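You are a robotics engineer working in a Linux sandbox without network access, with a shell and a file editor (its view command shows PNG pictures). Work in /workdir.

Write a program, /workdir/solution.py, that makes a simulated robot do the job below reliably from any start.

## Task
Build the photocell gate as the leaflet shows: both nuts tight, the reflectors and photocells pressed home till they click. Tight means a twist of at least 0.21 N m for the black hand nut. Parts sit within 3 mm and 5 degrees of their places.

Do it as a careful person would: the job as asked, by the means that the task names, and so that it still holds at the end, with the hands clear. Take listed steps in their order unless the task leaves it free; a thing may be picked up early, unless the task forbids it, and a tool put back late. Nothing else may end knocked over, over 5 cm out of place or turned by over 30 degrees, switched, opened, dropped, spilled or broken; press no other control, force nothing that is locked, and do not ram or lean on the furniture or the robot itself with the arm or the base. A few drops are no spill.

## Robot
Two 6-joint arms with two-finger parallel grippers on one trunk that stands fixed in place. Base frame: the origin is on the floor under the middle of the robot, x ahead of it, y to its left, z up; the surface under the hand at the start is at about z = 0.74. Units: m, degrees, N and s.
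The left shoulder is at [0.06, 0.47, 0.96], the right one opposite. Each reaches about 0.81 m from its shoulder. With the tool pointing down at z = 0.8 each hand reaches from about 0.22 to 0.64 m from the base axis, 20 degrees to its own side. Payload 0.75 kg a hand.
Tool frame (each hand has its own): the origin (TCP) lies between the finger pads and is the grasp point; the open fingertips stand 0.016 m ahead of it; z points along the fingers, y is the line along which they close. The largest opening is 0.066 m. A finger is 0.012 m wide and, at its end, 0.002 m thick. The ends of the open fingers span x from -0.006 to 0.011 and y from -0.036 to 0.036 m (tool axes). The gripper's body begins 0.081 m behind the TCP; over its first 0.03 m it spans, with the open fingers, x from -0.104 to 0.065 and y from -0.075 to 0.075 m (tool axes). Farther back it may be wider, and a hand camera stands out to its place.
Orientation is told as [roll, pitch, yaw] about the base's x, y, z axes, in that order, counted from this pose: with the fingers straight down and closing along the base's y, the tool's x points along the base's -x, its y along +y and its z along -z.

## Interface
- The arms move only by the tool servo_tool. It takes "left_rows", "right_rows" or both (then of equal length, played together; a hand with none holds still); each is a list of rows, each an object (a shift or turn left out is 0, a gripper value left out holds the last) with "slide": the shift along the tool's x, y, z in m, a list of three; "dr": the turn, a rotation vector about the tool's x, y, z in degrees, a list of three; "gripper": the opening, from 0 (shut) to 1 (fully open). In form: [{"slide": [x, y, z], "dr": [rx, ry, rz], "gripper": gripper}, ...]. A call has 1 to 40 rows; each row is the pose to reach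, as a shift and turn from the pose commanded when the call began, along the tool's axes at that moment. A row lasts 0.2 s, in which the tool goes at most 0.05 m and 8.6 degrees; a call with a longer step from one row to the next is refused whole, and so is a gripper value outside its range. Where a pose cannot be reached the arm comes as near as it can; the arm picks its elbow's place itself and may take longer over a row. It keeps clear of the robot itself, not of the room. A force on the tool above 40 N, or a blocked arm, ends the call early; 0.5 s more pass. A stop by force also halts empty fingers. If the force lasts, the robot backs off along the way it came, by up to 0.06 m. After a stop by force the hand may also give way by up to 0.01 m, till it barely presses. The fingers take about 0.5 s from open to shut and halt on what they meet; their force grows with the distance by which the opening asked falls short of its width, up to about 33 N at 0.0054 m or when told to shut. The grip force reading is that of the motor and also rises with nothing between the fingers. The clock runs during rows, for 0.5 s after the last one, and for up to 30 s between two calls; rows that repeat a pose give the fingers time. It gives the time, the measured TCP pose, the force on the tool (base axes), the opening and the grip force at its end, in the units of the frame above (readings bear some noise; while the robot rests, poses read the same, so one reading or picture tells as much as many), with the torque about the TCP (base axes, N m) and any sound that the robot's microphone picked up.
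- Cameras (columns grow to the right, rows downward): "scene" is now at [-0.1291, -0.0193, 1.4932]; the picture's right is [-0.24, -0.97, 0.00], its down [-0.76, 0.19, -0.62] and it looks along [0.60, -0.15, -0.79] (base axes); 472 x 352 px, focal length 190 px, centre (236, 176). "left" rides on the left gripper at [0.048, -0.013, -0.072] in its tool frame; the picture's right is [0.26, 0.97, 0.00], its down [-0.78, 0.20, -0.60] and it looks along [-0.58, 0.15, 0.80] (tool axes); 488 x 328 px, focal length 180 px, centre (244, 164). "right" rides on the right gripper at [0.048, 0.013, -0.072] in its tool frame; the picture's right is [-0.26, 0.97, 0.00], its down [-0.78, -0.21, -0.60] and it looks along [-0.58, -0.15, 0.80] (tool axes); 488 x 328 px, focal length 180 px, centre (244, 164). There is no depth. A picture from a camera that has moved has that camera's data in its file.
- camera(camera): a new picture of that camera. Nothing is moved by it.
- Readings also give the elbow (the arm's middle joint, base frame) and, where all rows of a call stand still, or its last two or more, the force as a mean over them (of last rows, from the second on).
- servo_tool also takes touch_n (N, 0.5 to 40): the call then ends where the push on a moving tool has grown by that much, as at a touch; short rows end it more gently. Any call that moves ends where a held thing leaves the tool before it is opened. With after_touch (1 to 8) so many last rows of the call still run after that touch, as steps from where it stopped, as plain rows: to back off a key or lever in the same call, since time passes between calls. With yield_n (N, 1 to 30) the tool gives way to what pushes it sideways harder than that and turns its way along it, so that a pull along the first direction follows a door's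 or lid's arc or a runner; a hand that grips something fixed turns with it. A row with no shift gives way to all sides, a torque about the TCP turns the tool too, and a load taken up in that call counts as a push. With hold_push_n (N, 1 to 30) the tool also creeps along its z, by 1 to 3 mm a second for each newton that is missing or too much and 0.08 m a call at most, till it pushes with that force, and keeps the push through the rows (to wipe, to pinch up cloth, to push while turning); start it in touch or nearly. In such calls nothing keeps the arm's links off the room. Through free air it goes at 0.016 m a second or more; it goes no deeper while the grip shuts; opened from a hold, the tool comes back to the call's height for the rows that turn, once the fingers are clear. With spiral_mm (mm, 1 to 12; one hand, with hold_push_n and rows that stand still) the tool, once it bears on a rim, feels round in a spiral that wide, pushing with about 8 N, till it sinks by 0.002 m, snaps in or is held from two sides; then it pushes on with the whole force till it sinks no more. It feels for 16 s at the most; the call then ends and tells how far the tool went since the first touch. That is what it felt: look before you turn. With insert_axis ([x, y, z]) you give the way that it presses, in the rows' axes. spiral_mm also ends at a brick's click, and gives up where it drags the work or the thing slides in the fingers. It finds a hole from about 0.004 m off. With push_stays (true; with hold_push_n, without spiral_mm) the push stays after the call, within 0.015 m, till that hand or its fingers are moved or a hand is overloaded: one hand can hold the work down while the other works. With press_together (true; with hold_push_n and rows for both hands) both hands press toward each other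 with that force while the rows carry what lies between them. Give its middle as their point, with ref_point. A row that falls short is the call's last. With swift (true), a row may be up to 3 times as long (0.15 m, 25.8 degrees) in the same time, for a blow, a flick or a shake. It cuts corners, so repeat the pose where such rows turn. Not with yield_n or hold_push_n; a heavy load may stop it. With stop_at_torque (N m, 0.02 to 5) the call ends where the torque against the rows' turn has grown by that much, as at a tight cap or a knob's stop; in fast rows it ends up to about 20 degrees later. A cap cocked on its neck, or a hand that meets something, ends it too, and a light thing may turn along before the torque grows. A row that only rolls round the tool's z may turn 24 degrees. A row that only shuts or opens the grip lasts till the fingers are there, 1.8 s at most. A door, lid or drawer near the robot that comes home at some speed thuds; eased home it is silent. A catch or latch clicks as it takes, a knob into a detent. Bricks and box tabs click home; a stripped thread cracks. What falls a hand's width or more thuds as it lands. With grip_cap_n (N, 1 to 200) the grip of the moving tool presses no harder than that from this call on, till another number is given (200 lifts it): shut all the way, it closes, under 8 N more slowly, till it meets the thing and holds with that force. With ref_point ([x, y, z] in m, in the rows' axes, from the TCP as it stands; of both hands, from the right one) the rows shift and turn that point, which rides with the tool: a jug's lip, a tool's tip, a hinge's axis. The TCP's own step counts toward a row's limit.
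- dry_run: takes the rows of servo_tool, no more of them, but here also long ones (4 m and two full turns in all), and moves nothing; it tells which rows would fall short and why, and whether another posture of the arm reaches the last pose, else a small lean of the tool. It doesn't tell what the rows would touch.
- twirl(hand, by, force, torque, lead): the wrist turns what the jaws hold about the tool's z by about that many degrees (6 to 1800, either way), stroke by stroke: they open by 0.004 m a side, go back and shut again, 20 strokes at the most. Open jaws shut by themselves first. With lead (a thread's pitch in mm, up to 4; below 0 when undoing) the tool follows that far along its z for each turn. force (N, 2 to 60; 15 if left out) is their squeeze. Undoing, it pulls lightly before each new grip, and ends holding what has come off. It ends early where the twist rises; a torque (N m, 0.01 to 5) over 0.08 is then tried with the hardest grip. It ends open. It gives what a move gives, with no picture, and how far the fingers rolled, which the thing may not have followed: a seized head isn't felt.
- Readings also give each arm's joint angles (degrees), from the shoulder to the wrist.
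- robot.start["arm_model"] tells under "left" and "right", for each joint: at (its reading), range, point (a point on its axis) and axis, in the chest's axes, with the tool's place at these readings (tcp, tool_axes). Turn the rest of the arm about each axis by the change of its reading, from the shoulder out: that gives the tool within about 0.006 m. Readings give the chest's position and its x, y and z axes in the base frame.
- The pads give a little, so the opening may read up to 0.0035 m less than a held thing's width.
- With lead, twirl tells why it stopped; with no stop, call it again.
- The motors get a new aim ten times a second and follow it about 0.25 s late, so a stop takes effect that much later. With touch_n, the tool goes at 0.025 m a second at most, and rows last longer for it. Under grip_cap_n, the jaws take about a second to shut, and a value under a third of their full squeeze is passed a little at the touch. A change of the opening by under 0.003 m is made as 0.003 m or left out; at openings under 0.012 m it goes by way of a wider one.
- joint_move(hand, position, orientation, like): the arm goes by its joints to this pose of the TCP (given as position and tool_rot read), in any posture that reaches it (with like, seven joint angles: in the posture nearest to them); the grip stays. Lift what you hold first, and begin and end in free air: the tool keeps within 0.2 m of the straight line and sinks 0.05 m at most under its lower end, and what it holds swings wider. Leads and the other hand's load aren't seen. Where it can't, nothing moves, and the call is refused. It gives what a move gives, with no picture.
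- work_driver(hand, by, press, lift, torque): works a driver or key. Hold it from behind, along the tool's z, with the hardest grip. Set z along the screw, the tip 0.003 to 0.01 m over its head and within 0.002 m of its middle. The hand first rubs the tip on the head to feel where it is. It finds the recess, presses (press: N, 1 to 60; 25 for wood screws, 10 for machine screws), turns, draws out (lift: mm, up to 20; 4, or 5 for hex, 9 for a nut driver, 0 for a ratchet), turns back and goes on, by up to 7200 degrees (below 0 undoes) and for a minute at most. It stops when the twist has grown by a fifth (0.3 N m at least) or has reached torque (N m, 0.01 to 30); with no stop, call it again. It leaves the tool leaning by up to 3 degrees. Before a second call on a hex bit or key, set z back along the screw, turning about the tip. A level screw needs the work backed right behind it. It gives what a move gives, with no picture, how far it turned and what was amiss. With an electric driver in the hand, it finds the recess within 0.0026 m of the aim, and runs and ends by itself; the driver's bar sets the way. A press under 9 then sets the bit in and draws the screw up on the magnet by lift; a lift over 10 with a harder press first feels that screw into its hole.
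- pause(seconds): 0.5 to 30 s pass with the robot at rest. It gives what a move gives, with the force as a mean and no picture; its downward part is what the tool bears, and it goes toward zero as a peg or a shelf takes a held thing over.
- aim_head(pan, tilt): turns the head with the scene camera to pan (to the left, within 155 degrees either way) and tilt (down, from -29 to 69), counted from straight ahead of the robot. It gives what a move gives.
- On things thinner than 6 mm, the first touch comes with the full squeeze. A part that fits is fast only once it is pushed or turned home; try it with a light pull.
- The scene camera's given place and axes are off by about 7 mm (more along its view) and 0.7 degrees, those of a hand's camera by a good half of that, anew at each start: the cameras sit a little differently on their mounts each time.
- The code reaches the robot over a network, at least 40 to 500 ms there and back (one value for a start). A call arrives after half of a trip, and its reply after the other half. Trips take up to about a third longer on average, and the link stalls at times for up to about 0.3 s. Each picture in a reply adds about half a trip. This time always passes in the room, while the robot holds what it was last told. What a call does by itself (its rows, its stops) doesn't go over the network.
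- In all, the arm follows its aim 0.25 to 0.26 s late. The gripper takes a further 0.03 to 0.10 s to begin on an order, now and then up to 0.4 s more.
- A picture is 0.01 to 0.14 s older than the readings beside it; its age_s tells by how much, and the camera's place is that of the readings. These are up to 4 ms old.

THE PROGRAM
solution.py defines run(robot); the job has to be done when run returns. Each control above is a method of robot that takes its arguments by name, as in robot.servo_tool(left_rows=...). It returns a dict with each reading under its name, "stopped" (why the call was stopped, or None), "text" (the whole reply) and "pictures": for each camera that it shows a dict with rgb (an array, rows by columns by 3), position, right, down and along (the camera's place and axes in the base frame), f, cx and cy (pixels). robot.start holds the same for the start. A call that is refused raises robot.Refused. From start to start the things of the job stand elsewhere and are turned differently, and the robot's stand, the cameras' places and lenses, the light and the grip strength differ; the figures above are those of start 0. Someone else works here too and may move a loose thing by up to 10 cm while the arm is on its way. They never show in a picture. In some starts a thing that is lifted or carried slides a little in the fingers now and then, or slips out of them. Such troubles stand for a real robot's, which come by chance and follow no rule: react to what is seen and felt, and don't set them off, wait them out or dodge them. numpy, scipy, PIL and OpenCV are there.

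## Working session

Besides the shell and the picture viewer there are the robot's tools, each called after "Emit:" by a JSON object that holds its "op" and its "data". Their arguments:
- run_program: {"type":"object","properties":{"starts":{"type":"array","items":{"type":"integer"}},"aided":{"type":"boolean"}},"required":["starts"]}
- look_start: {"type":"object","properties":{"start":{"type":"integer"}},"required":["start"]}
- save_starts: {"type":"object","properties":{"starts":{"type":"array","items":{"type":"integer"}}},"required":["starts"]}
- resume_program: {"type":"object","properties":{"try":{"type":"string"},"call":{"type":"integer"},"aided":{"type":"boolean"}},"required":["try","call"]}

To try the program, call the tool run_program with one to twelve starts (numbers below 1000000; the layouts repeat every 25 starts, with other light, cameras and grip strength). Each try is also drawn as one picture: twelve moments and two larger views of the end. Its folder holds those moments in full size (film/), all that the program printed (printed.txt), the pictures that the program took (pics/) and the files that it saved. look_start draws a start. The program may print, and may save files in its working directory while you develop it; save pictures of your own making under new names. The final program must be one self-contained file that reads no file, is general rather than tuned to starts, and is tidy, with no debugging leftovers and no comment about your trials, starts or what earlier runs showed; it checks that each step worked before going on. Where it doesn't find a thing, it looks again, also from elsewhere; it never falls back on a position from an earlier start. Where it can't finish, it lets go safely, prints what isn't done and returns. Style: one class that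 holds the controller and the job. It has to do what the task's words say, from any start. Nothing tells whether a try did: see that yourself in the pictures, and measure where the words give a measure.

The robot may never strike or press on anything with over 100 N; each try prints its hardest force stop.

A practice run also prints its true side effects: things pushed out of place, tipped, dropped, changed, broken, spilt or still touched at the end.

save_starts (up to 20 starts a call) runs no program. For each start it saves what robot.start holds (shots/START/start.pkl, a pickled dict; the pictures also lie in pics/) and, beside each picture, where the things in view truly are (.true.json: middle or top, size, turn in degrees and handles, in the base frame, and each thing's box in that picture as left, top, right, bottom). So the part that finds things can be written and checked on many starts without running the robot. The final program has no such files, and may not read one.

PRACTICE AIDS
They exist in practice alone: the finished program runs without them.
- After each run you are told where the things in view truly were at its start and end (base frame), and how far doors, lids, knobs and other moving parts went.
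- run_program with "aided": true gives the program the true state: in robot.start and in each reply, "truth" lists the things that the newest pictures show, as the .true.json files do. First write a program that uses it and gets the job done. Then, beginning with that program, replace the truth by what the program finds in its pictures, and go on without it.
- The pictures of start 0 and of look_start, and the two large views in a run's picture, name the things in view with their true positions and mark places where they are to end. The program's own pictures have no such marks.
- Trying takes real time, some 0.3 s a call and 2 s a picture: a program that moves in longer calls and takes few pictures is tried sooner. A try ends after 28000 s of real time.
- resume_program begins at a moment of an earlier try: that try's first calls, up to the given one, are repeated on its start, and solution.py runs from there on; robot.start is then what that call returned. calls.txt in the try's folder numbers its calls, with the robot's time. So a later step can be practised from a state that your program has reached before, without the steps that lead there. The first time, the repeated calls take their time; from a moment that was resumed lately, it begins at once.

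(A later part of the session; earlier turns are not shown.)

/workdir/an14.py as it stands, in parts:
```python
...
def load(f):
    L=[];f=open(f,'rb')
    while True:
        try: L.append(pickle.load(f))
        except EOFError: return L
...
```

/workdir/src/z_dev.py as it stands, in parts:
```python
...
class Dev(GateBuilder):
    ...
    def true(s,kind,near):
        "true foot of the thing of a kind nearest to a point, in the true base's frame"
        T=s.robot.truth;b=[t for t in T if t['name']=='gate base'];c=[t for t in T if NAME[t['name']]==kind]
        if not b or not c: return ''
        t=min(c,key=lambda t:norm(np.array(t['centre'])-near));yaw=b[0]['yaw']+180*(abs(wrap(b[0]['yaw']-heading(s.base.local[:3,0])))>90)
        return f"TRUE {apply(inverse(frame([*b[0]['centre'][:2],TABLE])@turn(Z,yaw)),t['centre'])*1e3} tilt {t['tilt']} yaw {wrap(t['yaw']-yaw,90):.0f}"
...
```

```bash
cd /workdir && cat src/b_models.py src/b_parts.py; cat src/z_dev.py; cat t3.py t4.py t5.py
```

```text
# ---------------------------------------------------------------- part models

RED, ORANGE, GREEN, BLUE, GREY, BLACK, CHROME = range(7)
MOST_FACES = 26
FAR = 0.04


def box(length, width, x=0, y=0):
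    return np.array([[1, 1], [-1, 1], [-1, -1], [1, -1]]) * [length / 2, width / 2] + [x, y]


def disc(diameter, x=0, y=0, corners=24):
    around = np.arange(corners) * 2 * np.pi / corners
    return np.c_[np.cos(around), np.sin(around)] * diameter / 2 + [x, y]


def prism(outline, bottom, top):
    return np.vstack([np.c_[outline, np.full(len(outline), height)] for height in (bottom, top)])


def model(solids, rims=(), step=2 * MM):
    """Edge samples and bounding planes of convex solids [(corners, colour)] with round or square marks on top."""
    samples, planes, corners = [], [], []

    def edge(start, end, face, other_face, crease, colour):
        length = norm(end - start)
        count = max(1, round(length / step + 0.013))
        samples.extend(np.r_[start + (end - start) * (k + 0.5) / count, unit(end - start), face, other_face,
                             length / count, crease, colour] for k in range(count))

    for points, colour in solids:
        hull = ConvexHull(np.array(points) * MM)
        faces = np.unique(hull.equations.round(7), axis=0)
        planes.append(np.resize(faces, (MOST_FACES, 4)))
        corners.append(hull.points)
        for facet, neighbours in enumerate(hull.neighbors):
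            for k, other in enumerate(neighbours):
                a, b = hull.equations[[facet, other], :3]
                if other > facet and a @ b < 0.9999:
                    edge(*hull.points[np.delete(hull.simplices[facet], k)], a, b, a @ b < 0.1, colour)
    for outline, height in rims:
        points = np.c_[outline, np.full(len(outline), height)] * MM
        for start, end in zip(points, np.roll(points, -1, 0)):
            edge(start, end, Z, np.cross(Z, unit(end - start)), 2, CHROME)
    samples = np.array(samples)
    points = np.vstack(corners)
    middles = np.array([c.mean(0) for c in corners])
    probes = np.vstack([points, samples[:, :3]])
    return Record(points=samples[:, :3], along=samples[:, 3:6], face=samples[:, 6:9], other_face=samples[:, 9:12],
                  length=samples[:, 12], crease=samples[:, 13], colour=samples[:, 14].astype(int),
                  planes=np.array(planes), corners=corners, middles=middles,
                  radii=np.array([norm(c - m).max() for c, m in zip(corners, middles)]),
                  middle=(points.min(0) + points.max(0)) / 2, half=np.ptp(points, axis=0) / 2,
                  radius=norm(np.ptp(points, axis=0)) / 2, hull=points[ConvexHull(points).vertices],
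                  probes=probes[np.unique(np.round(probes / (6 * MM)), axis=0, return_index=True)[1]])


def gap(shape, pose, other, other_pose):
    """Roughly the distance between two models, up to FAR; below zero where they overlap."""
    least, between = FAR, inverse(other_pose) @ pose
    if norm(apply(between, shape.middle) - other.middle) < shape.radius + other.radius + FAR:
        for solid, points in ((other, apply(between, shape.probes)), (shape, apply(inverse(between), other.probes))):
            points = points[np.all(np.abs(points - solid.middle) < solid.half + FAR, 1)]
            if len(points):
                least = min(least, (solid.planes[..., :3] @ points.T + solid.planes[..., 3:]).max(1).min())
    return least


def over_table(shape, pose):
    return apply(pose, shape.hull)[:, 2].min() - TABLE


POST_PLACES, PEG_PLACES, STAND_PLACES = (-108, 108), (-52, 0, 52), (-26, 26)
BLOCK_OUTLINE = np.array([[14, 14], [40, 6], [40, -6], [14, -14]])
POST = [(prism(box(15, 15), 0, 113), GREY), (prism(disc(7.6, corners=12), 113, 143), CHROME)]
STAND = [(prism(box(113, 32), 0, 4), BLACK)] + [(prism(box(23, 23, x), 4, 14), BLACK) for x in STAND_PLACES]
MODELS = {
    "base": model([(prism(box(270, 79.6), 0.5, 11.5), BLUE)]
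                  + [(prism(box(30, 30, x), 11.5, 37), GREY) for x in POST_PLACES]
                  + [(prism(disc(7, x, corners=12), 11.5, 19.5), CHROME) for x in PEG_PLACES],
                  [(box(18, 18, x), 37) for x in POST_PLACES]
                  + [(disc(8, x, y, 12), 12) for x in POST_PLACES for y in (-28, 28)]),
    "reflector": model([(prism(disc(29.8), 0.5, 13.5), RED)]),
    "post": model(POST),
    "block": model([(prism(np.vstack([BLOCK_OUTLINE, -BLOCK_OUTLINE]), 0, 30), GREEN)], [(box(16.8, 16.8), 30)]),
    "bar": model([(prism(box(252, 31.8), 0.5, 14.5), GREY)],
                 [(disc(8.6, x, corners=12), 14.5) for x in POST_PLACES] + [(disc(18.3, x), 14.5) for x in PEG_PLACES]),
    "nut": model([(prism(disc(29.7), 0.5, 16.5), BLACK)], [(disc(14), 16.5)]),
    "photocell": model([(prism(disc(16.3), 0.5, 19.5), ORANGE), (prism(disc(17.7), 19.5, 64), CHROME),
                        (prism(disc(24.5), 40, 43.5), CHROME), (prism(disc(10.5), 64, 69), CHROME),
                        (prism(disc(14.4), 69, 84.5), CHROME)]),
    "rack": model([(prism(box(160, 36), 0, 43), BLACK), (prism(box(198, 24), 0, 3.5), BLACK)],
                  [(disc(20, x), 43) for x in PEG_PLACES]),
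    "stand": model(STAND + [(points + [x, 0, 5], colour) for points, colour in POST for x in STAND_PLACES]),
    "empty stand": model(STAND),
    "leaflet": model([([[x, y, z] for x in (-210, 210) for y, z in ((0, 1), (133, 265), (134, 264), (1, 0))], GREY)], step=8 * MM),
}
FINGER_SOLIDS = [np.array([[8.8, 0, 16.3], [-1.2, 0, 16.1], [8.8, 1, 16.3], [-1.2, 1, 16.1], [20.3, 5, -40], [20.8, 24, -39],
                           [-21, 0, -52], [-19, 25, -58], [20.3, 6, -60], [20.3, 25, -60]]),
                 np.array([[x, y, z] for y in (5, 26) for x, z in
                           ((21, -38), (26, -43.5), (28, -49.5), (26, -56.5), (21, -85), (-26, -85), (-22, -52))])]
FINGER = model([(points, BLACK) for points in FINGER_SOLIDS])
FINGER_CORNERS = np.array([[8.4, 0.63, 17.7], [-1.24, 0.02, 16.09], [20.72, 28.04, -43.75], [-24.53, 6.52, -48.38]]) * MM
WIDEST = 66


@lru_cache(None)
def gripper(hand, opening):
    """A hand's model for an opening in millimetres: fingers, camera, rail, wrist and the bracket behind it."""
    fingers = [(points + [0, opening / 2, 0]) * [1, side, 1] for points in FINGER_SOLIDS for side in (1, -1)]
    camera = [[x, y * np.sign(CAMERA[hand][1, 3]), z] for y in (2, 27)
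              for x, z in ((52, -67), (66, -80), (56, -95), (20, -105), (20, -90), (40, -77))]
    body = [prism(box(48, 152), -108, -81), prism(box(64, 64), -235, -108), prism(box(85, 52, -62), -150, -103)]
    return model([(points, BLACK) for points in fingers + [camera] + body], step=6 * MM)



# ---------------------------------------------------------------- development harness
import os,pickle,time,traceback
np.set_printoptions(linewidth=220,suppress=True,precision=1)
NAME={'gate base':'base','gate post':'post','guide block':'block','cross bar':'bar','black hand nut':'nut','barrel photocell':'photocell','reflector':'reflector','leaflet':'leaflet'}
class Tap:
    def __init__(s,robot): s.r=robot;s.start=robot.start;s.n=0;s.log=open('replies.pkl','wb');s.truth=[];pickle.dump(('start',{},robot.start),s.log)
    def __getattr__(s,name):
        def f(**k):
            s.n+=1;r=getattr(s.r,name)(**k);pickle.dump((name,k,r),s.log);s.log.flush()
            if name=='camera': s.truth=r.get('truth',[]);s.rgb=r['pictures'][k['camera']]['rgb']
            else:
                x=[l for l in r['text'].split('\n') if not (l.startswith('stops so far') and 'stopped' not in r['text']) and not l.startswith(('time','left_','right_','chest','head pan','left joints','right joints','truth'))]
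                if x: print(f'  [{s.n}] {name}:',' | '.join(x)[:400],flush=True)
            return r
        return f
def draw(g,view,rgb,scale=2):
    m=cv2.resize(rgb[...,::-1],None,fx=scale,fy=scale,interpolation=cv2.INTER_CUBIC);L=[]
    for t,pose,e in g.outlines(view,g.things):
        col=(255,255,0) if t.fit and g.fits(t.fit) else (255,0,255)
        for u in e.pixels: cv2.circle(m,tuple(int(round(((a+.5)*scale-.5)*16)) for a in u),8,col,-1,cv2.LINE_AA,4)
        L.append((e.pixels.mean(0)*scale,t))
    flip=view.camera!='scene'
    if flip: m=m[::-1,::-1].copy()
    for u,t in L:
        if flip: u=np.array(m.shape[1::-1])-u
        if t.fit: cv2.putText(m,f'{t.kind[:3]} {t.fit.match*100:.0f} {t.fit.fill*100:.0f}',(int(u[0])+8,int(u[1])+25),0,.4,(0,255,255),1,cv2.LINE_AA)
    cv2.putText(m,f'{g.robot.n} {view.camera}',(5,20),0,.6,(0,255,255),2)
    return m
def P(p): return '(%.0f,%.0f,%.0f y%.0f t%.0f)'%(*p[:3,3]*1e3,heading(p[:3,0]),angle(p[:3,2],Z))
class Dev(GateBuilder):
    def say(s,*a): print(f'[{s.robot.n} {s.reading["time"]:.0f}s]',*a,flush=True)
    def look(s,camera):
        v=super().look(camera);os.makedirs('seen',exist_ok=True);cv2.imwrite(f'seen/{s.robot.n:04d}.jpg',draw(s,v,s.robot.rgb));return v
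    def true(s,kind,near):
        "true foot of the thing of a kind nearest to a point, in the true base's frame"
        T=s.robot.truth;b=[t for t in T if t['name']=='gate base'];c=[t for t in T if NAME[t['name']]==kind]
        if not b or not c: return ''
        t=min(c,key=lambda t:norm(np.array(t['centre'])-near));yaw=b[0]['yaw']+180*(abs(wrap(b[0]['yaw']-heading(s.base.local[:3,0])))>90)
        return f"TRUE {apply(inverse(frame([*b[0]['centre'][:2],TABLE])@turn(Z,yaw)),t['centre'])*1e3} tilt {t['tilt']} yaw {wrap(t['yaw']-yaw,90):.0f}"
    def est(s,t):
        p=inverse(s.pose(s.base))@s.pose(t);return f"{t.kind} est {apply(p,t.shape.middle)*1e3} z-axis {p[:2,2]/DEG} yaw {wrap(heading(p[:3,0]),90):.1f}"+(f' fit {t.fit.match:.2f} {t.fit.fill:.2f} {t.fit.share:.2f} ' if t.fit else ' unseen ')+s.true(t.kind,s.middle(t))
    def pick(s,hand,thing,grasp):
        s.say('pick',hand,thing.kind,P(s.pose(thing)),'lean %.0f'%angle((s.pose(thing)@grasp)[:3,2],-Z));super().pick(hand,thing,grasp)
        s.say('  holds %.1f'%(s.opening(hand)*1e3),'in hand off',untwist(frame(-PAD)@thing.local@grasp@frame(PAD))/np.repeat([MM,DEG],3),thing.fit and '%.2f %.2f'%(thing.fit.match,thing.fit.fill))
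    def put_down(s,hand,pose):
        t=s.held(hand);super().put_down(hand,pose);s.say('  put at',P(pose),'now',P(s.pose(t)),t.fit and '%.2f %.2f'%(t.fit.match,t.fit.fill))
    def plan_tow(s,thing,trouble):
        p=super().plan_tow(thing,trouble);s.say('tow',thing.kind,P(thing.local),'%.1f'%trouble(thing.local),p and (p[0],P(p[2][-1]),[t.kind for t in p[3]]));return p
    def settle(s,hand,goal,point,tol):
        n=s.robot.n;m0=apply(goal,point)-apply(s.tool(hand),point);r=super().settle(hand,goal,point,tol)
        if tol<1e-3 or s.robot.n-n>3: s.say('    settle',s.robot.n-n,m0*1e3,'->',(apply(goal,point)-apply(s.tool(hand),point))*1e3)
        return r
    def command(s,hand,steps,opening=None,**o):
        q0=s.joints(hand);a0=s.aim[hand];r=super().command(hand,steps,opening,**o)
        with open('moves.pkl','ab') as f: pickle.dump((s.robot.n,hand,q0,a0,np.array(steps),s.joints(hand),s.reading[hand+'_ft_force'],s.reading[hand+'_torque'],s.aim_known[hand],getattr(s.held(hand),'kind',None)),f)
        return r
    def bear(s,hand,point,forces,shifts=((0,0),)):
        p0=apply(s.tool(hand),point);r=super().bear(hand,point,forces,shifts);t=s.held(hand)
        s.say('    bear',forces[-1],'w %.0f'%(np.ptp(np.array(shifts)[:,0])*500),'moved',(apply(s.tool(hand),point)-p0)*1e3,'foot',apply(inverse(s.pose(s.base))@s.tool(hand),point)*1e3,s.reading[hand+'_ft_force']);return r
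    def checkpoint(s,name):
        d={k:v for k,v in s.__dict__.items() if k!='robot'};pickle.dump((s.robot.n,d),open(f'ck_{name}.pkl','wb'));s.say('checkpoint',name)
def restore(robot):
    import glob
    for f in sorted(glob.glob('/workdir/runs/*/ck_*.pkl'))[::-1]:
        n,d=pickle.load(open(f,'rb'))
        if abs(d['reading']['time']-robot.start['time'])<.3 and norm(np.subtract(d['reading']['left_position'],robot.start['left_position']))<1e-3:
            g=Dev.__new__(Dev);g.__dict__=d;g.robot=Tap(robot);g.robot.n=n;print('restored',f)
            for t in g.things: t.shape=MODELS['empty stand' if t.kind=='stand' else t.kind]
            return g
def begin(robot):
    cv2.setNumThreads(1)
    return restore(robot) if robot.start['time']>1 else Dev(Tap(robot))
STEPS=[('reflector',p) for p in PEG_PLACES]+[(k,p) for k in ('post','block') for p in POST_PLACES]+[('bar',0)]+[('nut',p) for p in POST_PLACES]+[('photocell',p) for p in PEG_PLACES]
def fit(g,kind,place):
    t=g.held('left')
    if not t:
        t=g.fetch(kind,place);g.call('pause',seconds=.5);g.checkpoint(f'{kind}{place}')
    H=HANDLING[kind];depth=H.depth*MM
    for k in range(4):
        touch=g.line_up(t,place);g.look('left');g.say(g.est(t))
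        sunk=lambda:(touch[2,3]-g.tool('left')[2,3])*1e3
        def rep(w): g.look('left');g.say(w,'sunk %.1f'%sunk(),g.reading['left_ft_force'],g.reading['left_torque'],g.est(t))
        g.glide('left',lifted(touch,-min(depth,8*MM)-1*MM),2*MM);rep('probe')
        if kind=='nut' or sunk()>3: break
        g.bear('left',t.local[:3,3],[-Z*f for f in (6,9,12,12)]);rep('bear')
        if sunk()>3: break
        g.glide('left',lifted(touch,8*MM))
    else: raise RuntimeError('not in')
    if kind=='nut':
        g.call('pause',seconds=.5);g.checkpoint(f'on{place}');raise RuntimeError('nut')
    if depth>8*MM:
        g.glide('left',lifted(touch,-depth+4*MM*(kind=='block')),4*MM);rep('down')
    if kind!='block':
        g.sounds=''
        for f in (12,20,28,34) if kind in ('reflector','photocell') else (12,):
            g.bear('left',t.local[:3,3],[-Z*(f-4),-Z*f,-Z*f]);rep(f'press {f}')
            if 'heard' in g.sounds: break
        g.bear('left',t.local[:3,3],[-Z*f/2,-Z*0])
    pose=g.pose(t)
    if kind=='block': pose=lifted(pose,TABLE+H.seat*MM-pose[2,3])
    g.let_go('left',g.base,pose,doubts(1,1,1,1),rise=HOVER+0.085*(kind=='block'));g.say('DONE',g.est(t));t.seat=place;g.fitted[kind,place]=t
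    return True
def run(robot):
    g=begin(robot)
    if not g.base:
        g.survey();g.attempt(g.place_base);g.say('base',P(g.base.local));g.call('pause',seconds=.5);g.checkpoint('base')
    for step in STEPS:
        if step not in g.fitted:
            g.attempt(fit,g,*step)
            if step not in g.fitted: g.say('FAILED',step);return
def run(robot):
    g=begin(robot);t=g.held('left');kind=t.kind;place={'bar':0,'nut':-108}[kind]
    for k in range(4 if kind=='bar' else 1):
        e=g.bring(t,place);touch=g.line_up(t,place,e,np.zeros(3));g.look('left');g.say(g.est(t))
        r=g.feel_in(t,touch,(17 if kind=='bar' else 4)*MM);g.look('left');g.say(r,g.est(t))
        if kind=='bar': g.bear('left',t.local[:3,3],[0]);g.glide('left',lifted(touch,15*MM),4*MM)
    if kind=='nut':
        g.call('pause',seconds=.5);g.checkpoint('on')
        for k in range(6):
            g.call('twirl',hand='left',by=720,lead=1.25,torque=0.3);g.lose_aim('left')
            if t.parent=='left': g.attach(t,g.base,inverse(g.pose(g.base))@g.pose(t),doubts(1,3,1,1))
            g.loosen(t,doubts(.1,3,.1,.1));g.look('left');g.say(g.est(t),'tool',apply(inverse(g.pose(g.base)),g.tool('left')[:3,3])*1e3,g.joints('left'),g.opening('left'))
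def run(robot):
    g=begin(robot);t=g.held('left');J=np.eye(6)[5];H='left'
    def rep(w): g.say(w,'j6 %.1f lag %.2f'%(g.joints(H)[5],g.aim[H][5]-g.joints(H)[5]),'T',g.reading['left_torque'],'F',g.reading['left_ft_force'],'grip',g.reading['left_grasp_force'],'%.1f'%(g.opening(H)*1e3),'pad',apply(inverse(g.pose(g.base))@g.tool(H),Z*10*MM)*1e3)
    def roll_to(j,**o): return g.command(H,[g.aim[H]+J*(j-g.aim[H][5])]*2,**o)
    rep('start');roll_to(-160);rep('turned')
    g.grip(H,46);g.attach(t,g.base,inverse(g.pose(g.base))@g.pose(t),doubts(1,1,1,1))
    for k in range(10):
        roll_to(160);g.loosen(t,doubts(.3,1.5,.1,.1));g.look(H);g.say(g.est(t))
        spin=heading(g.tool(H)[:3,1])-90
        goal=frame(apply(g.pose(t),Z*13*MM))@turn(Z,spin)@DOWN@frame(-Z*10*MM)
        g.settle(H,goal,Z*10*MM,1.2*MM)
        g.command(H,[g.aim[H]]*6,0,grip_cap_n=8);rep('gripped')
        roll_to(-160);rep('turned')
        if g.aim[H][5]-g.joints(H)[5]<-0.8: break
        g.grip(H,46)
    g.grip(H,46);roll_to(100);g.loosen(t,doubts(.3,1.5,.1,.1));g.look(H);g.say(g.est(t));g.call('pause',seconds=.5);g.checkpoint('down')
    g.command(H,[g.aim[H]]*4,0,grip_cap_n=200);rep('gripped')
    for k in range(22):
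        roll_to(g.aim[H][5]-(1.5 if k<10 else 5));rep('step')
    g.grip(H,46);g.glide(H,lifted(g.tool(H),.04));g.look(H);g.say(g.est(t),g.est(g.fitted['bar',0]))
```

```bash
cd /workdir && cat src/b_vision.py; cat off.py; ls runs; ls shots
```

```text
# ---------------------------------------------------------------- pictures

def ramp(values, low, high):
    return np.clip((values - low) / (high - low), 0, 1)


def project(view, points):
    return view.focal * points[..., :2] / np.maximum(points[..., 2:], 3 * MM) + view.centre


def inside(view, pixels, margin=3):
    return np.all((pixels > margin) & (pixels < view.size - 1 - margin), -1)


def pixel_values(layers, layer, pixels):
    columns, rows = np.moveaxis((pixels + 0.5).astype(int), -1, 0)
    return layers[layer, rows.clip(0, layers.shape[1] - 1), columns.clip(0, layers.shape[2] - 1)]


def silhouette(view, shape, pose):
    mask = np.zeros(view.size[::-1], np.uint8)
    for corners in shape.corners:
        points = apply(pose, corners)
        if points[:, 2].max() > 0.01:
            cv2.fillConvexPoly(mask, cv2.convexHull(project(view, points).round().astype(np.int32)), 1)
    return mask


def grown(mask, pixels):
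    return cv2.dilate(mask.astype(np.uint8), np.ones((2 * pixels + 1, 2 * pixels + 1))) > 0


def describe(view, rgb, on_table):
    """Adds colour and edge layers to a view. Colours are told relative to the table, whatever the light."""
    tone = np.log(cv2.GaussianBlur(rgb, (0, 0), 0.8) + 8)
    chosen = tone[on_table] if on_table.sum() > 500 else tone.reshape(-1, 3)
    chosen = chosen[chosen.sum(1) >= np.percentile(chosen.sum(1), 30)]
    yellowness = chosen[:, 1] - chosen[:, 2]
    table = np.median(chosen[yellowness >= np.median(yellowness)], 0)
    tone -= table
    redness, blueness, light = tone[..., 0] - tone[..., 1], tone[..., 2] - tone[..., 1], tone.mean(2)
    around = cv2.morphologyEx(np.minimum(light, 0), cv2.MORPH_CLOSE, np.ones((41, 41)))
    warm, green = ramp(redness, 0.12, 0.28), ramp(-redness, 0.2, 0.3) * ramp(-blueness, -0.1, 0)
    yellow = ramp(-blueness / np.maximum(redness, 0.1), 0.08, 0.22)
    blue = ramp(blueness, 0.22, 0.3) * ramp(-light, 0.05, 0.25)
    plain = (1 - warm) * (1 - green) * (1 - blue)
    view.colours = np.array([warm * (1 - yellow), warm * yellow, green, blue,
                             plain * ramp(blueness, 0.04, 0.1) * ramp(light, -0.95, -0.65),
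                             plain * ramp(-light + 0.5 * np.maximum(around, -0.8), 0.4, 0.7), 0 * light])
    view.table = (np.abs(redness) < 0.06) & (np.abs(blueness) < 0.06) & (light > -0.9)
    view.contrasts = cv2.transform(rgb / np.exp(table), np.array([[0.33, 0.33, 0.33], [1.2, -1.2, 0], [0, -1.5, 1.5]]))
    smooth = cv2.GaussianBlur(view.contrasts, (0, 0), 1.3)
    across, down = (cv2.Sobel(smooth, cv2.CV_32F, dx, 1 - dx) / (smooth[..., :1] + 0.3) / 8 for dx in (1, 0))
    view.edges = np.array([np.tanh(norm(across * float(np.cos(a)) + down * float(np.sin(a))) / 0.06)
                           for a in np.arange(8) * np.pi / 8])


def hidden(points, blockers):
    """Tells which points (camera frame) lie behind one of the blockers: (model, pose, margin)."""
    found = np.zeros(len(points), bool)
    rays, reach = unit(points), norm(points)
    for shape, pose, margin in blockers:
        middles = apply(pose, shape.middles)
        ahead = rays @ middles.T
        near = (np.sum(middles ** 2, 1) - ahead ** 2 < (shape.radii + 2 * MM) ** 2) & (ahead - shape.radii < reach[:, None])
        which, solid = np.nonzero(near)
        if len(which):
            planes = shape.planes[solid]
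            slope = np.einsum("ijk,ik->ij", planes[..., :3], points[which] @ pose[:3, :3])
            crossing = -(planes @ inverse(pose)[:, 3] - margin) / np.where(np.abs(slope) < 1e-12, 1e-12, slope)
            entry, leaving = np.where(slope < 0, crossing, 0).max(1), np.where(slope < 0, 1, crossing).min(1)
            found[which[entry < np.minimum(leaving, 1)]] = True
    return found


def outline(view, shape, pose, blockers):
    """The edges of a model that a camera sees: points, pixels, outward normals and weights."""
    to_eye = unit(inverse(pose)[:3, 3] - shape.points)
    a, b = np.sum(shape.face * to_eye, 1), np.sum(shape.other_face * to_eye, 1)
    rim = shape.crease == 2
    index = np.flatnonzero(np.where(rim, a > 0.2, (a * b < 0) | ((shape.crease == 1) & (a > 0.2) & (b > 0.2))))
    outward = shape.face[index] + shape.other_face[index]
    points = apply(pose, shape.points[index])
    pixels = project(view, points)
    tangent = (project(view, points + 1e-4 * shape.along[index] @ pose[:3, :3].T) - pixels) / 1e-4
    normals = unit(tangent[:, ::-1] * [1, -1])
    normals *= np.sign(np.sum(normals * (project(view, points + 1e-4 * outward @ pose[:3, :3].T) - pixels), 1))[:, None]
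    contour = (a * b < 0)[index] & ~rim[index]
    weights = np.minimum(norm(tangent) * shape.length[index] / 3, 1) * np.where(contour | rim[index], 1, 0.4)
    own = ~hidden(points + 0.3 * MM * outward @ pose[:3, :3].T, [(shape, pose, 0)])
    seen = own & (points[:, 2] > 0.02) & inside(view, pixels)
    seen[seen] = ~hidden(points[seen], blockers)
    return Record(index=index[seen], points=points[seen], pixels=pixels[seen], normals=normals[seen], weights=weights[seen],
                  colours=np.where(contour, shape.colour[index], CHROME)[seen],
                  share=weights[seen].sum() / (weights[own].sum() + 1e-9))


def edge_motion(view, edges):
    """Pixels by which each edge sample moves along its normal for a twist in the camera's frame."""
    points, normals = edges.points, edges.normals
    slide = view.focal * np.c_[normals, -np.sum(normals * points[:, :2], 1) / points[:, 2]] / points[:, 2:]
    return np.c_[slide, np.cross(points, slide)]


def doubt(view, edges, covariance):
    """Pixels by which the edges may be off."""
    motion = edge_motion(view, edges)
    return np.sqrt(np.average(np.sum(motion @ covariance * motion, 1), weights=edges.weights))


def search(view, edges, covariance, random):
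    """The twist, drawn from a covariance, that lays the edges best on the picture, and its score."""
    take = random.choice(len(edges.weights), 110, p=edges.weights / edges.weights.sum())
    points, normals, colours = edges.points[take], edges.normals[take], edges.colours[take]
    direction = np.round(np.arctan2(normals[:, 1], normals[:, 0]) * 8 / np.pi).astype(int) % 8
    values, vectors = np.linalg.eigh(covariance)
    root, spread = vectors * np.sqrt(np.maximum(values, 0)), doubt(view, edges, covariance)
    best, scale, count = np.zeros(6), 1.2, int(np.clip(15 * spread ** 2, 200, 2500))
    while True:
        draws = best + np.vstack([np.zeros(6), scale * random.normal(size=(count, 6)) @ root.T])
        turned = np.cross(draws[:, None, 3:], points) + draws[:, None, :3]
        pixels = project(view, points + turned)
        gap = normals * np.clip(0.25 * scale * spread, 1.8, 4)
        scores = (pixel_values(view.edges, direction, pixels) + pixel_values(view.colours, colours, pixels - gap)
                  - pixel_values(view.colours, colours, pixels + gap))
        scores = np.where(pixel_values(view.clear[None], 0, pixels) & inside(view, pixels, 0), scores, 0.3).mean(1)
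        best, scale, count = draws[scores.argmax()], scale * 0.35, 200
        if scale * spread < 0.7:
            return best, scores.max()


def edge_offsets(view, pixels, normals, reach):
    """Distance along each normal to the likeliest edge, and that edge's strength."""
    steps = np.arange(-reach - 2, reach + 2.01, 0.5)
    places = (pixels[:, None] + normals[:, None] * steps[:, None]).astype(np.float32)
    profile = cv2.remap(view.contrasts, places, None, cv2.INTER_LINEAR, borderMode=cv2.BORDER_REPLICATE)
    change, steps = norm(profile[:, 4:] - profile[:, :-4]), steps[3:-3]
    middle = change[:, 1:-1]
    peaks = (middle >= change[:, :-2]) & (middle > change[:, 2:])
    scores = peaks * middle / (middle + 0.15) * np.exp(-0.5 * (steps / reach) ** 2)
    best = scores.argmax(1)
    before, at, after = (change[np.arange(len(best)), best + k] for k in range(3))
    offsets = steps[best] + 0.25 * (before - after) / np.minimum(before - 2 * at + after, -1e-6)
    return np.clip(offsets, -reach, reach), at * (scores.max(1) > 0)


def measure(view, edges, reach):
    """What the picture says about a model's twist (information matrix and vector), and how well the model fits."""
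    offsets, strength = edge_offsets(view, edges.pixels, edges.normals, reach)
    weights = edges.weights * strength ** 2 / (strength ** 2 + 0.1 ** 2) / (1 + (3 * offsets / reach) ** 2)
    weights *= 5 / (1 + weights.sum() / 80)
    motion = np.c_[edge_motion(view, edges), np.ones(len(offsets))]
    matrix, vector = motion.T @ (motion * weights[:, None]), motion.T @ (weights * offsets)
    blur = matrix[:6, 6] / (matrix[6, 6] + 1 / 0.25 ** 2)
    coloured = edges.weights * (edges.colours != CHROME)
    fill = pixel_values(view.colours, edges.colours, edges.pixels - 2 * edges.normals)
    return Record(matrix=matrix[:6, :6] - np.outer(blur, matrix[6, :6]), vector=vector[:6] - blur * vector[6],
                  match=np.average(ramp(strength, 0.03, 0.09) * ramp(-np.abs(offsets), -1.4, -0.7), weights=edges.weights),
                  fill=(coloured @ fill + 0.25) / (coloured.sum() + 0.5), size=edges.weights.sum(), share=edges.share)


def find_eye(hand, picture, opening):
    """The hand camera's pose on the gripper, from the outline of the open fingers."""
    view = Record(focal=picture["f"], centre=np.array([picture["cx"], picture["cy"]]) - 0.5)
    view.contrasts = picture["rgb"].astype(np.float32) / 250
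    tip, far_tip, knee, heel = FINGER_CORNERS + Y * opening / 2
    lines = [(tip, far_tip, knee, np.linspace(0.2, 0.8, 6)), (tip, knee, heel, np.linspace(0.04, 0.85, 24)),
             (far_tip, heel, knee, np.linspace(0.04, 0.85, 24))]
    marks = np.array([np.array([a + (b - a) * t, b - a, a - c]) * [1, side, 1]
                      for side in (1, -1) for a, b, c, parts in lines for t in parts])

    def edges_from(eye):
        points, along, outward = apply(inverse(eye), marks[:, 0]), marks[:, 1] @ eye[:3, :3], marks[:, 2] @ eye[:3, :3]
        pixels = project(view, points)
        normals = unit((project(view, points + MM * along) - pixels)[:, ::-1] * [1, -1])
        normals *= np.sign(np.sum(normals * (project(view, points + MM * outward) - pixels), 1))[:, None]
        return Record(points=points, pixels=pixels, normals=normals)

    edges, shifts = edges_from(CAMERA[hand]), grid(*[np.arange(-12, 12.1, 1.2) * MM] * 3)
    tone = cv2.GaussianBlur(np.log(view.contrasts.mean(2) + 0.04), (0, 0), 2.5)
    places = project(view, edges.points - shifts[:, None]).astype(np.float32)
    rise = sum(cv2.remap(cv2.Sobel(tone, cv2.CV_32F, 1 - k, k) / 8, places, None, cv2.INTER_LINEAR) * edges.normals[:, k]
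               for k in (0, 1))
    error = np.r_[shifts[np.tanh(rise / 0.1).mean(1).argmax()], 0, 0, 0]
    prior = np.diag(np.repeat([4 * MM, 0.005], 3) ** -2.0)
    for reach in (5, 4, 3, 2, 2, 2):
        edges = edges_from(CAMERA[hand] @ twist(error))
        offsets, strength = edge_offsets(view, edges.pixels, edges.normals, reach)
        motion, weights = -edge_motion(view, edges), 4 * ramp(strength, 0.03, 0.28) / (1 + (3 * offsets / reach) ** 2)
        error += np.linalg.solve(prior + motion.T @ (motion * weights[:, None]), motion.T @ (weights * offsets) - prior @ error)
    return CAMERA[hand] @ twist(error)


# offline replay of logged pictures through the filter
import os,pickle,sys,time,numpy as np,cv2
cv2.setNumThreads(1)
src=''.join(open(f'/workdir/src/{f}.py').read() for f in('a_geometry','b_models','b_parts','b_vision','c_filter','d_motion','e_plan','f_job') if os.path.exists(f'/workdir/src/{f}.py'))
os.makedirs(f'/tmp/g{os.getpid()}',exist_ok=True);open(f'/tmp/g{os.getpid()}/gate_src.py','w').write(src);sys.path.insert(0,f'/tmp/g{os.getpid()}')
from gate_src import *
import gate_src as G
from mont import mont
np.set_printoptions(linewidth=200,suppress=True,precision=2)
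NAME={'gate base':'base','gate post':'post','guide block':'block','cross bar':'bar','black hand nut':'nut','barrel photocell':'photocell','reflector':'reflector','leaflet':'leaflet'}
class Fake:
    def __init__(s,pics,last): s.start=dict(last,pictures=pics)
    def camera(s,camera): return {'pictures':{camera:s.pic}}
def draw(g,view,rgb,scale=2):
    m=cv2.resize(rgb[...,::-1],None,fx=scale,fy=scale,interpolation=cv2.INTER_CUBIC);L=[]
    for t,pose,e in g.outlines(view,g.things):
        col=(255,255,0) if t.fit and g.fits(t.fit) else (255,0,255)
        for u in e.pixels: cv2.circle(m,tuple(int(round(((a+.5)*scale-.5)*16)) for a in u),8,col,-1,cv2.LINE_AA,4)
        L.append((e.pixels.mean(0)*scale,t))
    flip=view.camera!='scene'
    if flip: m=m[::-1,::-1].copy()
    for u,t in L:
        if flip: u=np.array(m.shape[1::-1])-u
        if t.fit: cv2.putText(m,f'{t.kind[:3]} {t.fit.match*100:.0f} {t.fit.fill*100:.0f}',(int(u[0])+8,int(u[1])+25),0,.4,(0,255,255),1,cv2.LINE_AA)
    return m
def load(s):
    pics,L=pickle.load(open(f'/workdir/runs/009_start{s}/log.pkl','rb'));L=[e for e in L if e['k']=='pic']
    truth={(t['name'],tuple(t['centre'])):t for e in L for t in e['truth']}
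    r=Fake(pics,L[0]['last']);return r,GateBuilder(r),L,list(truth.values())
def report(g,truth):
    out=[];used=set()
    for t in truth:
        c=[x for x in g.all_of(NAME[t['name']]) if norm(g.middle(x)-t['centre'])<.04]
        if not c: out.append(f"MISSING {t['name']} {t['centre']}");continue
        x=min(c,key=lambda x:norm(g.middle(x)-t['centre']));used.add(id(x));out.append(f"{x.kind[:3]}{np.round((g.middle(x)-t['centre'])*1e3).astype(int)}")
    for x in g.things:
        if id(x) not in used and x.kind not in FIXED: out.append(f"EXTRA {x.kind} {np.round(g.middle(x)*1e3).astype(int)} t{x.trust}")
    return ' '.join(out)+' '+' '.join(f'{x.kind}{np.round(g.middle(x)*1e3).astype(int)}t{x.trust}' for x in g.things if x.kind in('rack','stand'))
if __name__=='__main__':
    for s in map(int,sys.argv[1:]):
        r,g,L,truth=load(s);ims=[];t0=time.time()
        for e in L:
            r.pic=e['pic'];g.reading=e['last'];v=g.look(e['h']);ims.append(draw(g,v,e['pic']['rgb']))
        print(s,'%.1fs'%(time.time()-t0),report(g,truth))
        pickle.dump(ims,open(f'/tmp/ims{s}.pkl','wb'))
002_start1
004_start9
005_start9
006_start15
007_start13
007_start14
007_start9
008_start9
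009_start1
009_start10
009_start11
009_start12
009_start17
009_start19
009_start21
009_start23
009_start24
009_start3
009_start5
009_start8
010_start9
011_start9
012_start11
012_start20
013_start11
014_start11
014_start20
014_start3
014_start5
015_start11
016_start3
017_start11
018_start3
019_start3
020_start3
0
1
10
11
12
13
14
15
16
17
18
19
2
20
21
22
23
24
25
26
27
28
29
3
30
31
32
33
34
35
36
37
38
39
4
5
6
7
8
9
```

View /workdir/start0/pics/000_scene.png

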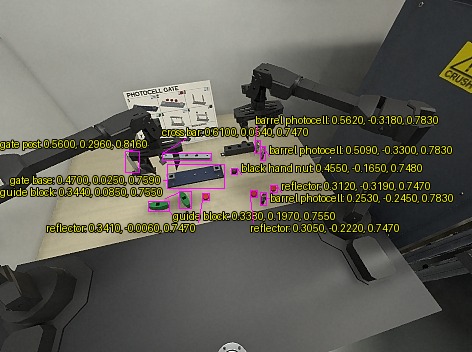

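```bash
cd /workdir && ls pics | head -50; ls runs/014_start3 | head -30; tail -40 runs/020_start3/printed.txt; cat plantest.py; python3 -c "
import json;print(json.load(open('shots/0/pics/000_scene.true.json')))" | head -c 3000
```

```text
calls.txt
ck_bar0.pkl
ck_base.pkl
ck_block-108.pkl
ck_block108.pkl
ck_nut-108.pkl
ck_on-108.pkl
ck_post-108.pkl
ck_post108.pkl
ck_reflector-52.pkl
ck_reflector0.pkl
ck_reflector52.pkl
film
film.png
moves.pkl
pics
printed.txt
replies.pkl
seen
solution.py
[521 940s] turned j6 56.0 lag 0.00 T [0.05, 0.09, -0.1] F [2.1, -1.7, 2.4] grip 7.8 16.6 pad [-97.9  -0.6 158.1]
[524 945s] nut est [-108.     1.8  151.6] z-axis [ 0.9 -1.9] yaw 37.0 fit 0.23 0.73 0.82 TRUE [-107.7   -5.8  151. ] tilt 3 yaw 13
[528 953s] gripped j6 159.5 lag -0.28 T [0.1, 0.1, -0.02] F [0.5, 0.6, 0.0] grip 6.1 27.8 pad [-108.2    1.5  154.9]
  [529] servo_tool: stopped in row 8 (left hand): the held thing left the tool; the commanded pose is now the measured one
[529 955s] turned j6 98.8 lag 0.00 T [0.02, -0.05, 0.02] F [-0.4, -1.3, -1.3] grip 5.8 18.1 pad [-97.4   2.9 155. ]
[532 959s] nut est [-108.     1.7  152.3] z-axis [ 0.9 -2.2] yaw 37.0 fit 0.70 0.99 0.85 TRUE [-107.9   -2.6  151. ] tilt 1 yaw 9
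[536 967s] gripped j6 158.9 lag 0.20 T [0.07, 0.21, 0.06] F [7.4, 0.0, 0.0] grip 7.7 27.7 pad [-109.6    0.8  156.2]
  [537] servo_tool: stopped in row 9 (left hand): the held thing left the tool; the commanded pose is now the measured one
[537 970s] turned j6 87.4 lag 0.00 T [0.0, -0.11, -0.01] F [0.5, -1.5, -1.6] grip 6.6 18.4 pad [-95.5   1.6 156.4]
[540 974s] nut est [-108.     1.6  152.3] z-axis [ 0.9 -2.2] yaw 37.0 fit 0.44 0.96 0.83 TRUE [-107.7   -5.8  151. ] tilt 2 yaw 8
[544 982s] gripped j6 159.1 lag -0.21 T [-0.18, -0.02, -0.07] F [-1.1, 0.6, -0.3] grip 6.5 27.8 pad [-108.7    1.7  155.5]
  [545] servo_tool: stopped in row 9 (left hand): the held thing left the tool; the commanded pose is now the measured one
[545 985s] turned j6 89.5 lag 0.00 T [0.01, -0.07, 0.05] F [-0.5, -1.4, 0.5] grip 1.7 14.4 pad [-95.5   1.9 156.1]
[549 989s] nut est [-107.4    1.4  151.2] z-axis [ 0.7 -2.3] yaw 36.8 fit 0.74 0.99 1.00 TRUE [-107.7   -0.4  151. ] tilt 0 yaw 5
[550 990s] checkpoint down
[551 992s] gripped j6 99.9 lag 0.15 T [0.02, -0.03, -0.09] F [2.1, -0.5, 0.6] grip 28.1 22.2 pad [-98.3   2.1 156.1]
[552 993s] step j6 98.8 lag -0.32 T [0.02, -0.19, 0.13] F [-0.1, -0.5, -0.3] grip 26.8 22.0 pad [-98.1   2.  156.1]
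[553 994s] step j6 97.2 lag -0.22 T [-0.02, -0.18, 0.15] F [-3.0, -0.6, 0.2] grip 26.7 21.7 pad [-97.8   1.9 156.1]
[554 995s] step j6 96.3 lag -0.79 T [-0.13, -0.27, 0.24] F [-5.5, -0.5, -0.3] grip 26.2 21.5 pad [-97.7   1.6 156.1]
[555 996s] step j6 94.8 lag -0.80 T [-0.12, -0.28, 0.22] F [-5.5, 0.2, 0.0] grip 25.6 21.2 pad [-97.4   1.2 156.1]
[556 997s] step j6 92.8 lag -0.30 T [0.09, 0.11, 0.18] F [1.7, -2.5, 0.1] grip 23.9 20.8 pad [-96.7   1.9 156.1]
[557 998s] step j6 91.7 lag -0.66 T [-0.07, -0.28, 0.2] F [-4.3, 0.4, 0.3] grip 24.4 20.6 pad [-96.6   1.6 156.2]
[558 999s] step j6 90.2 lag -0.69 T [-0.07, -0.03, 0.27] F [-1.1, -2.4, -0.3] grip 22.5 20.4 pad [-96.3   1.9 156.2]
[559 1001s] step j6 88.5 lag -0.47 T [0.01, 0.11, 0.22] F [3.2, -3.0, 1.8] grip 27.8 19.8 pad [-96.3   1.9 156.1]
[560 1002s] step j6 87.5 lag -1.01 T [0.02, 0.05, 0.36] F [2.3, -3.4, 1.2] grip 27.7 19.7 pad [-96.2   1.9 156.1]
[561 1003s] step j6 86.1 lag -1.08 T [0.05, 0.12, 0.47] F [-1.3, -1.6, 2.9] grip 27.6 19.7 pad [-96.2   1.8 156.1]
[562 1004s] step j6 81.3 lag -1.30 T [-0.16, -0.12, 0.49] F [-3.0, -2.4, -0.7] grip 26.9 19.6 pad [-95.9   1.2 156.3]
[563 1005s] step j6 75.2 lag -0.21 T [-0.1, -0.07, 0.05] F [-3.7, -0.7, 3.0] grip 27.9 14.0 pad [-94.7   1.1 156.4]
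[564 1006s] step j6 70.7 lag -0.74 T [-0.03, -0.21, 0.1] F [-4.5, -1.3, 3.4] grip 28.3 11.8 pad [-94.2   1.  156.6]
[565 1007s] step j6 65.5 lag -0.52 T [0.08, 0.04, 0.11] F [1.3, -2.8, 5.0] grip 28.2 10.2 pad [-93.6   0.6 156.6]
  [566] servo_tool: stopped in row 2 (left hand): the held thing left the tool; the commanded pose is now the measured one
[566 1008s] step j6 60.4 lag 0.00 T [0.0, -0.12, 0.06] F [-4.0, 0.3, 1.2] grip 21.7 0.0 pad [-93.7  -2.4 158. ]
[567 1009s] step j6 55.9 lag -0.50 T [-0.04, 0.12, 0.19] F [-2.5, -0.6, 1.2] grip 21.8 0.0 pad [-93.3  -2.3 158. ]
[568 1010s] step j6 50.5 lag -0.13 T [-0.03, 0.06, 0.16] F [-1.9, -0.9, 1.7] grip 21.5 0.0 pad [-93.1  -2.3 157.9]
[569 1011s] step j6 45.9 lag -0.51 T [-0.08, -0.1, 0.18] F [-2.8, -0.2, 1.2] grip 21.0 0.0 pad [-93.   -2.2 157.9]
[570 1012s] step j6 40.5 lag -0.11 T [0.0, 0.03, 0.15] F [-0.2, -2.1, 2.6] grip 21.3 0.0 pad [-92.9  -2.3 157.9]
[571 1013s] step j6 35.7 lag -0.31 T [-0.09, -0.07, 0.21] F [-2.3, -0.1, 1.8] grip 21.6 0.0 pad [-92.8  -2.3 157.9]
[572 1014s] step j6 30.8 lag -0.44 T [-0.04, 0.05, 0.16] F [-5.6, 1.5, 1.7] grip 21.2 0.0 pad [-92.7  -2.4 157.9]
[573 1015s] step j6 25.6 lag -0.25 T [-0.02, 0.09, 0.13] F [-5.2, 1.7, 1.4] grip 21.8 0.0 pad [-92.7  -2.4 158. ]
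[576 1019s] nut est [-107.3    1.2  151. ] z-axis [ 0.6 -2.1] yaw 36.7 fit 0.76 0.99 0.87 TRUE [-107.7   -0.4  151. ] tilt 0 yaw 0 bar est [ -0.2   1.4 134.4] z-axis [ 0.2 -0.6] yaw -0.1 fit 0.93 0.95 0.46 TRUE [ -0.   0. 135.] tilt 0 yaw 0
# planning on true layouts, without the robot
from off import *
import json
def world(s):
    T={}
    for st in (s,s+25):
      for c in ['scene','left','right']:
        f=f'shots/{st}/pics/000_{c}.true.json'
        if os.path.exists(f):
            for t in json.load(open(f))['things']: T.setdefault((t['name'],tuple(np.round(t['centre'],2))),t)
    r=Fake({},{});r.start=pickle.load(open(f'shots/{s}/start.pkl','rb'));g=GateBuilder(r)
    g.table_edge=np.array([[-1,0,.21],[1,0,-1.],[0,1,-.65],[0,-1,-.6]]);D=doubts(1,1,1,1);dx=.05*(s==17)
    for t in T.values():
        k=NAME[t['name']]
        if k=='post' or any(norm(g.middle(x)-t['centre'])<.015 for x in g.all_of(k)): continue
        p=frame([*t['centre'][:2],TABLE])@turn(Z,t['yaw'])
        if k=='block': p=p@turn(Z,90)
        if k=='leaflet': p=p@frame([0,-.0965,0])
        if t['tilt']>45: p=on_table(k,p@ON_SIDE@frame(-MODELS[k].middle))
        g.add(k,None,p,D)
    g.admit('stand',frame([.56+dx,.27,TABLE])@turn(Z,90),D);g.add('rack',None,frame([.587+dx,-.225,TABLE])@turn(Z,90),D)
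    g.base=g.all_of('base')[0];return g
def P(p): return '(%.2f,%.2f,%.0f)'%(p[0,3],p[1,3],heading(p[:3,0]))
def shift(g,t,keep=()):
    pl=g.plan_move(t,keep)
    if not pl: return f' !{t.kind}{P(t.local)}'
    h,gr,p=pl;o=f' {t.kind[:3]}{h[0]}{angle((p@gr)[:3,2],-Z):.0f}';t.local=p;return o
def tow(g,t,tr):
    if tr(t.local)<1: return ' ok'
    pl=g.plan_tow(t,tr)
    if not pl: return ' !TOW'
    h,gr,ps,way=pl;o=f' tow{h[0]}{angle((ps[0]@gr)[:3,2],-Z):.0f}{P(ps[0])}>{P(ps[-1])}'
    for x in way: o+=shift(g,x,[(t.shape,p,.02) for p in ps])
    t.local=ps[-1];return o+' |'
if __name__=='__main__':
  for s in map(int,sys.argv[1:]):
    g=world(s);t0=time.time();o=f'{s}:'+tow(g,g.base,g.base_trouble)
    if g.base_trouble(g.base.local)>2: o+=tow(g,g.base,g.base_trouble)
    o+=' T%.1f'%g.base_trouble(g.base.local)
    for kind,places in (('reflector',PEG_PLACES),('post',POST_PLACES),('block',POST_PLACES),('bar',(0,)),('nut',POST_PLACES),('photocell',PEG_PLACES)):
        for pl in places:
            c=[t for t in g.all_of(kind) if t.seat is None]
            if not c: continue
            t=min(c,key=lambda t:norm(g.middle(t)-[.25,0,.74]))
            for k in range(3):
                f=g.fitting_grasp(t,g.pose(t),pl)
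                if f: break
                o+=(x:=tow(g,t,g.bar_trouble) if kind=='bar' and g.bar_trouble(t.local)>2.5 else shift(g,t))
                if x.startswith(' !'): break
            else: o+=f' !FIT{kind}'
            if f and angle(f[1][:3,2],-Z)>1: o+=f' [{kind[:3]} lean {angle(f[1][:3,2],-Z):.0f}]'
            g.attach(t,g.base,frame(np.array([pl,0,HANDLING[kind].seat])*MM)@turn(Z,90*(kind=='block')),doubts(1,1,1,1));t.seat=pl;g.fitted[kind,pl]=t
    print(o,'%.0fs'%(time.time()-t0),flush=True)
{'time_s': 0.0, 'things': [{'name': 'gate base', 'centre': [0.47, 0.025, 0.759], 'size': [0.27, 0.08, 0.038], 'yaw': -90.0, 'tilt': 0, 'foot_top_z': [0.74, 0.778], 'box': [167, 164, 224, 188]}, {'name': 'gate post', 'centre': [0.56, 0.296, 0.816], 'size': [0.015, 0.015, 0.143], 'yaw': -90.0, 'tilt': 0, 'foot_top_z': [0.745, 0.888], 'box': [125, 151, 139, 172]}, {'name': 'guide block', 'centre': [0.344, 0.085, 0.755], 'size': [0.028, 0.08, 0.03], 'yaw': 110.0, 'tilt': 0, 'foot_top_z': [0.74, 0.77], 'box': [179, 191, 191, 208]}, {'name': 'gate post', 'centre': [0.56, 0.244, 0.816], 'size': [0.015, 0.015, 0.143], 'yaw': -90.0, 'tilt': 0, 'foot_top_z': [0.745, 0.888]}, {'name': 'guide block', 'centre': [0.338, 0.197, 0.755], 'size': [0.028, 0.08, 0.03], 'yaw': 171.0, 'tilt': 0, 'foot_top_z': [0.74, 0.77], 'box': [148, 201, 169, 211]}, {'name': 'cross bar', 'centre': [0.61, 0.054, 0.747], 'size': [0.252, 0.032, 0.015], 'yaw': 77.0, 'tilt': 0, 'foot_top_z': [0.74, 0.755], 'box': [162, 153, 211, 160]}, {'name': 'black hand nut', 'centre': [0.634, -0.267, 0.748], 'size': [0.03, 0.03, 0.017], 'yaw': -156.0, 'tilt': 0, 'foot_top_z': [0.74, 0.757]}, {'name': 'black hand nut', 'centre': [0.455, -0.165, 0.748], 'size': [0.03, 0.03, 0.017], 'yaw': -64.0, 'tilt': 0, 'foot_top_z':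 [0.74, 0.757], 'box': [231, 168, 237, 174]}, {'name': 'barrel photocell', 'centre': [0.253, -0.245, 0.783], 'size': [0.025, 0.025, 0.085], 'yaw': 68.0, 'tilt': 0, 'foot_top_z': [0.74, 0.825], 'box': [260, 192, 266, 205]}, {'name': 'reflector', 'centre': [0.305, -0.222, 0.747], 'size': [0.03, 0.03, 0.014], 'yaw': -148.0, 'tilt': 0, 'foot_top_z': [0.74, 0.754], 'box': [250, 190, 257, 197]}, {'name': 'barrel photocell', 'centre': [0.509, -0.33, 0.783], 'size': [0.025, 0.025, 0.085], 'yaw': 133.0, 'tilt': 0, 'foot_top_z': [0.74, 0.825], 'box': [260, 146, 265, 160]}, {'name': 'reflector', 'centre': [0.312, -0.319, 0.747], 'size': [0.03, 0.03, 0.014], 'yaw': -96.0, 'tilt': 0, 'foot_top_z': [0.74, 0.754], 'box': [270, 185, 277, 192]}, {'name': 'barrel photocell', 'centre': [0.562, -0.318, 0.783], 'size': [0.025, 0.025, 0.085], 'yaw': -153.0, 'tilt': 0, 'foot_top_z': [0.74, 0.825], 'box': [255, 140, 260, 153]}, {'name': 'reflector', 'centre': [0.341, -0.006, 0.747], 'size': [0.03, 0.03, 0.014], 'yaw': -111.0, 'tilt': 0, 'foot_top_z': [0.74, 0.754], 'box': [202, 193, 209, 200]}]}
```

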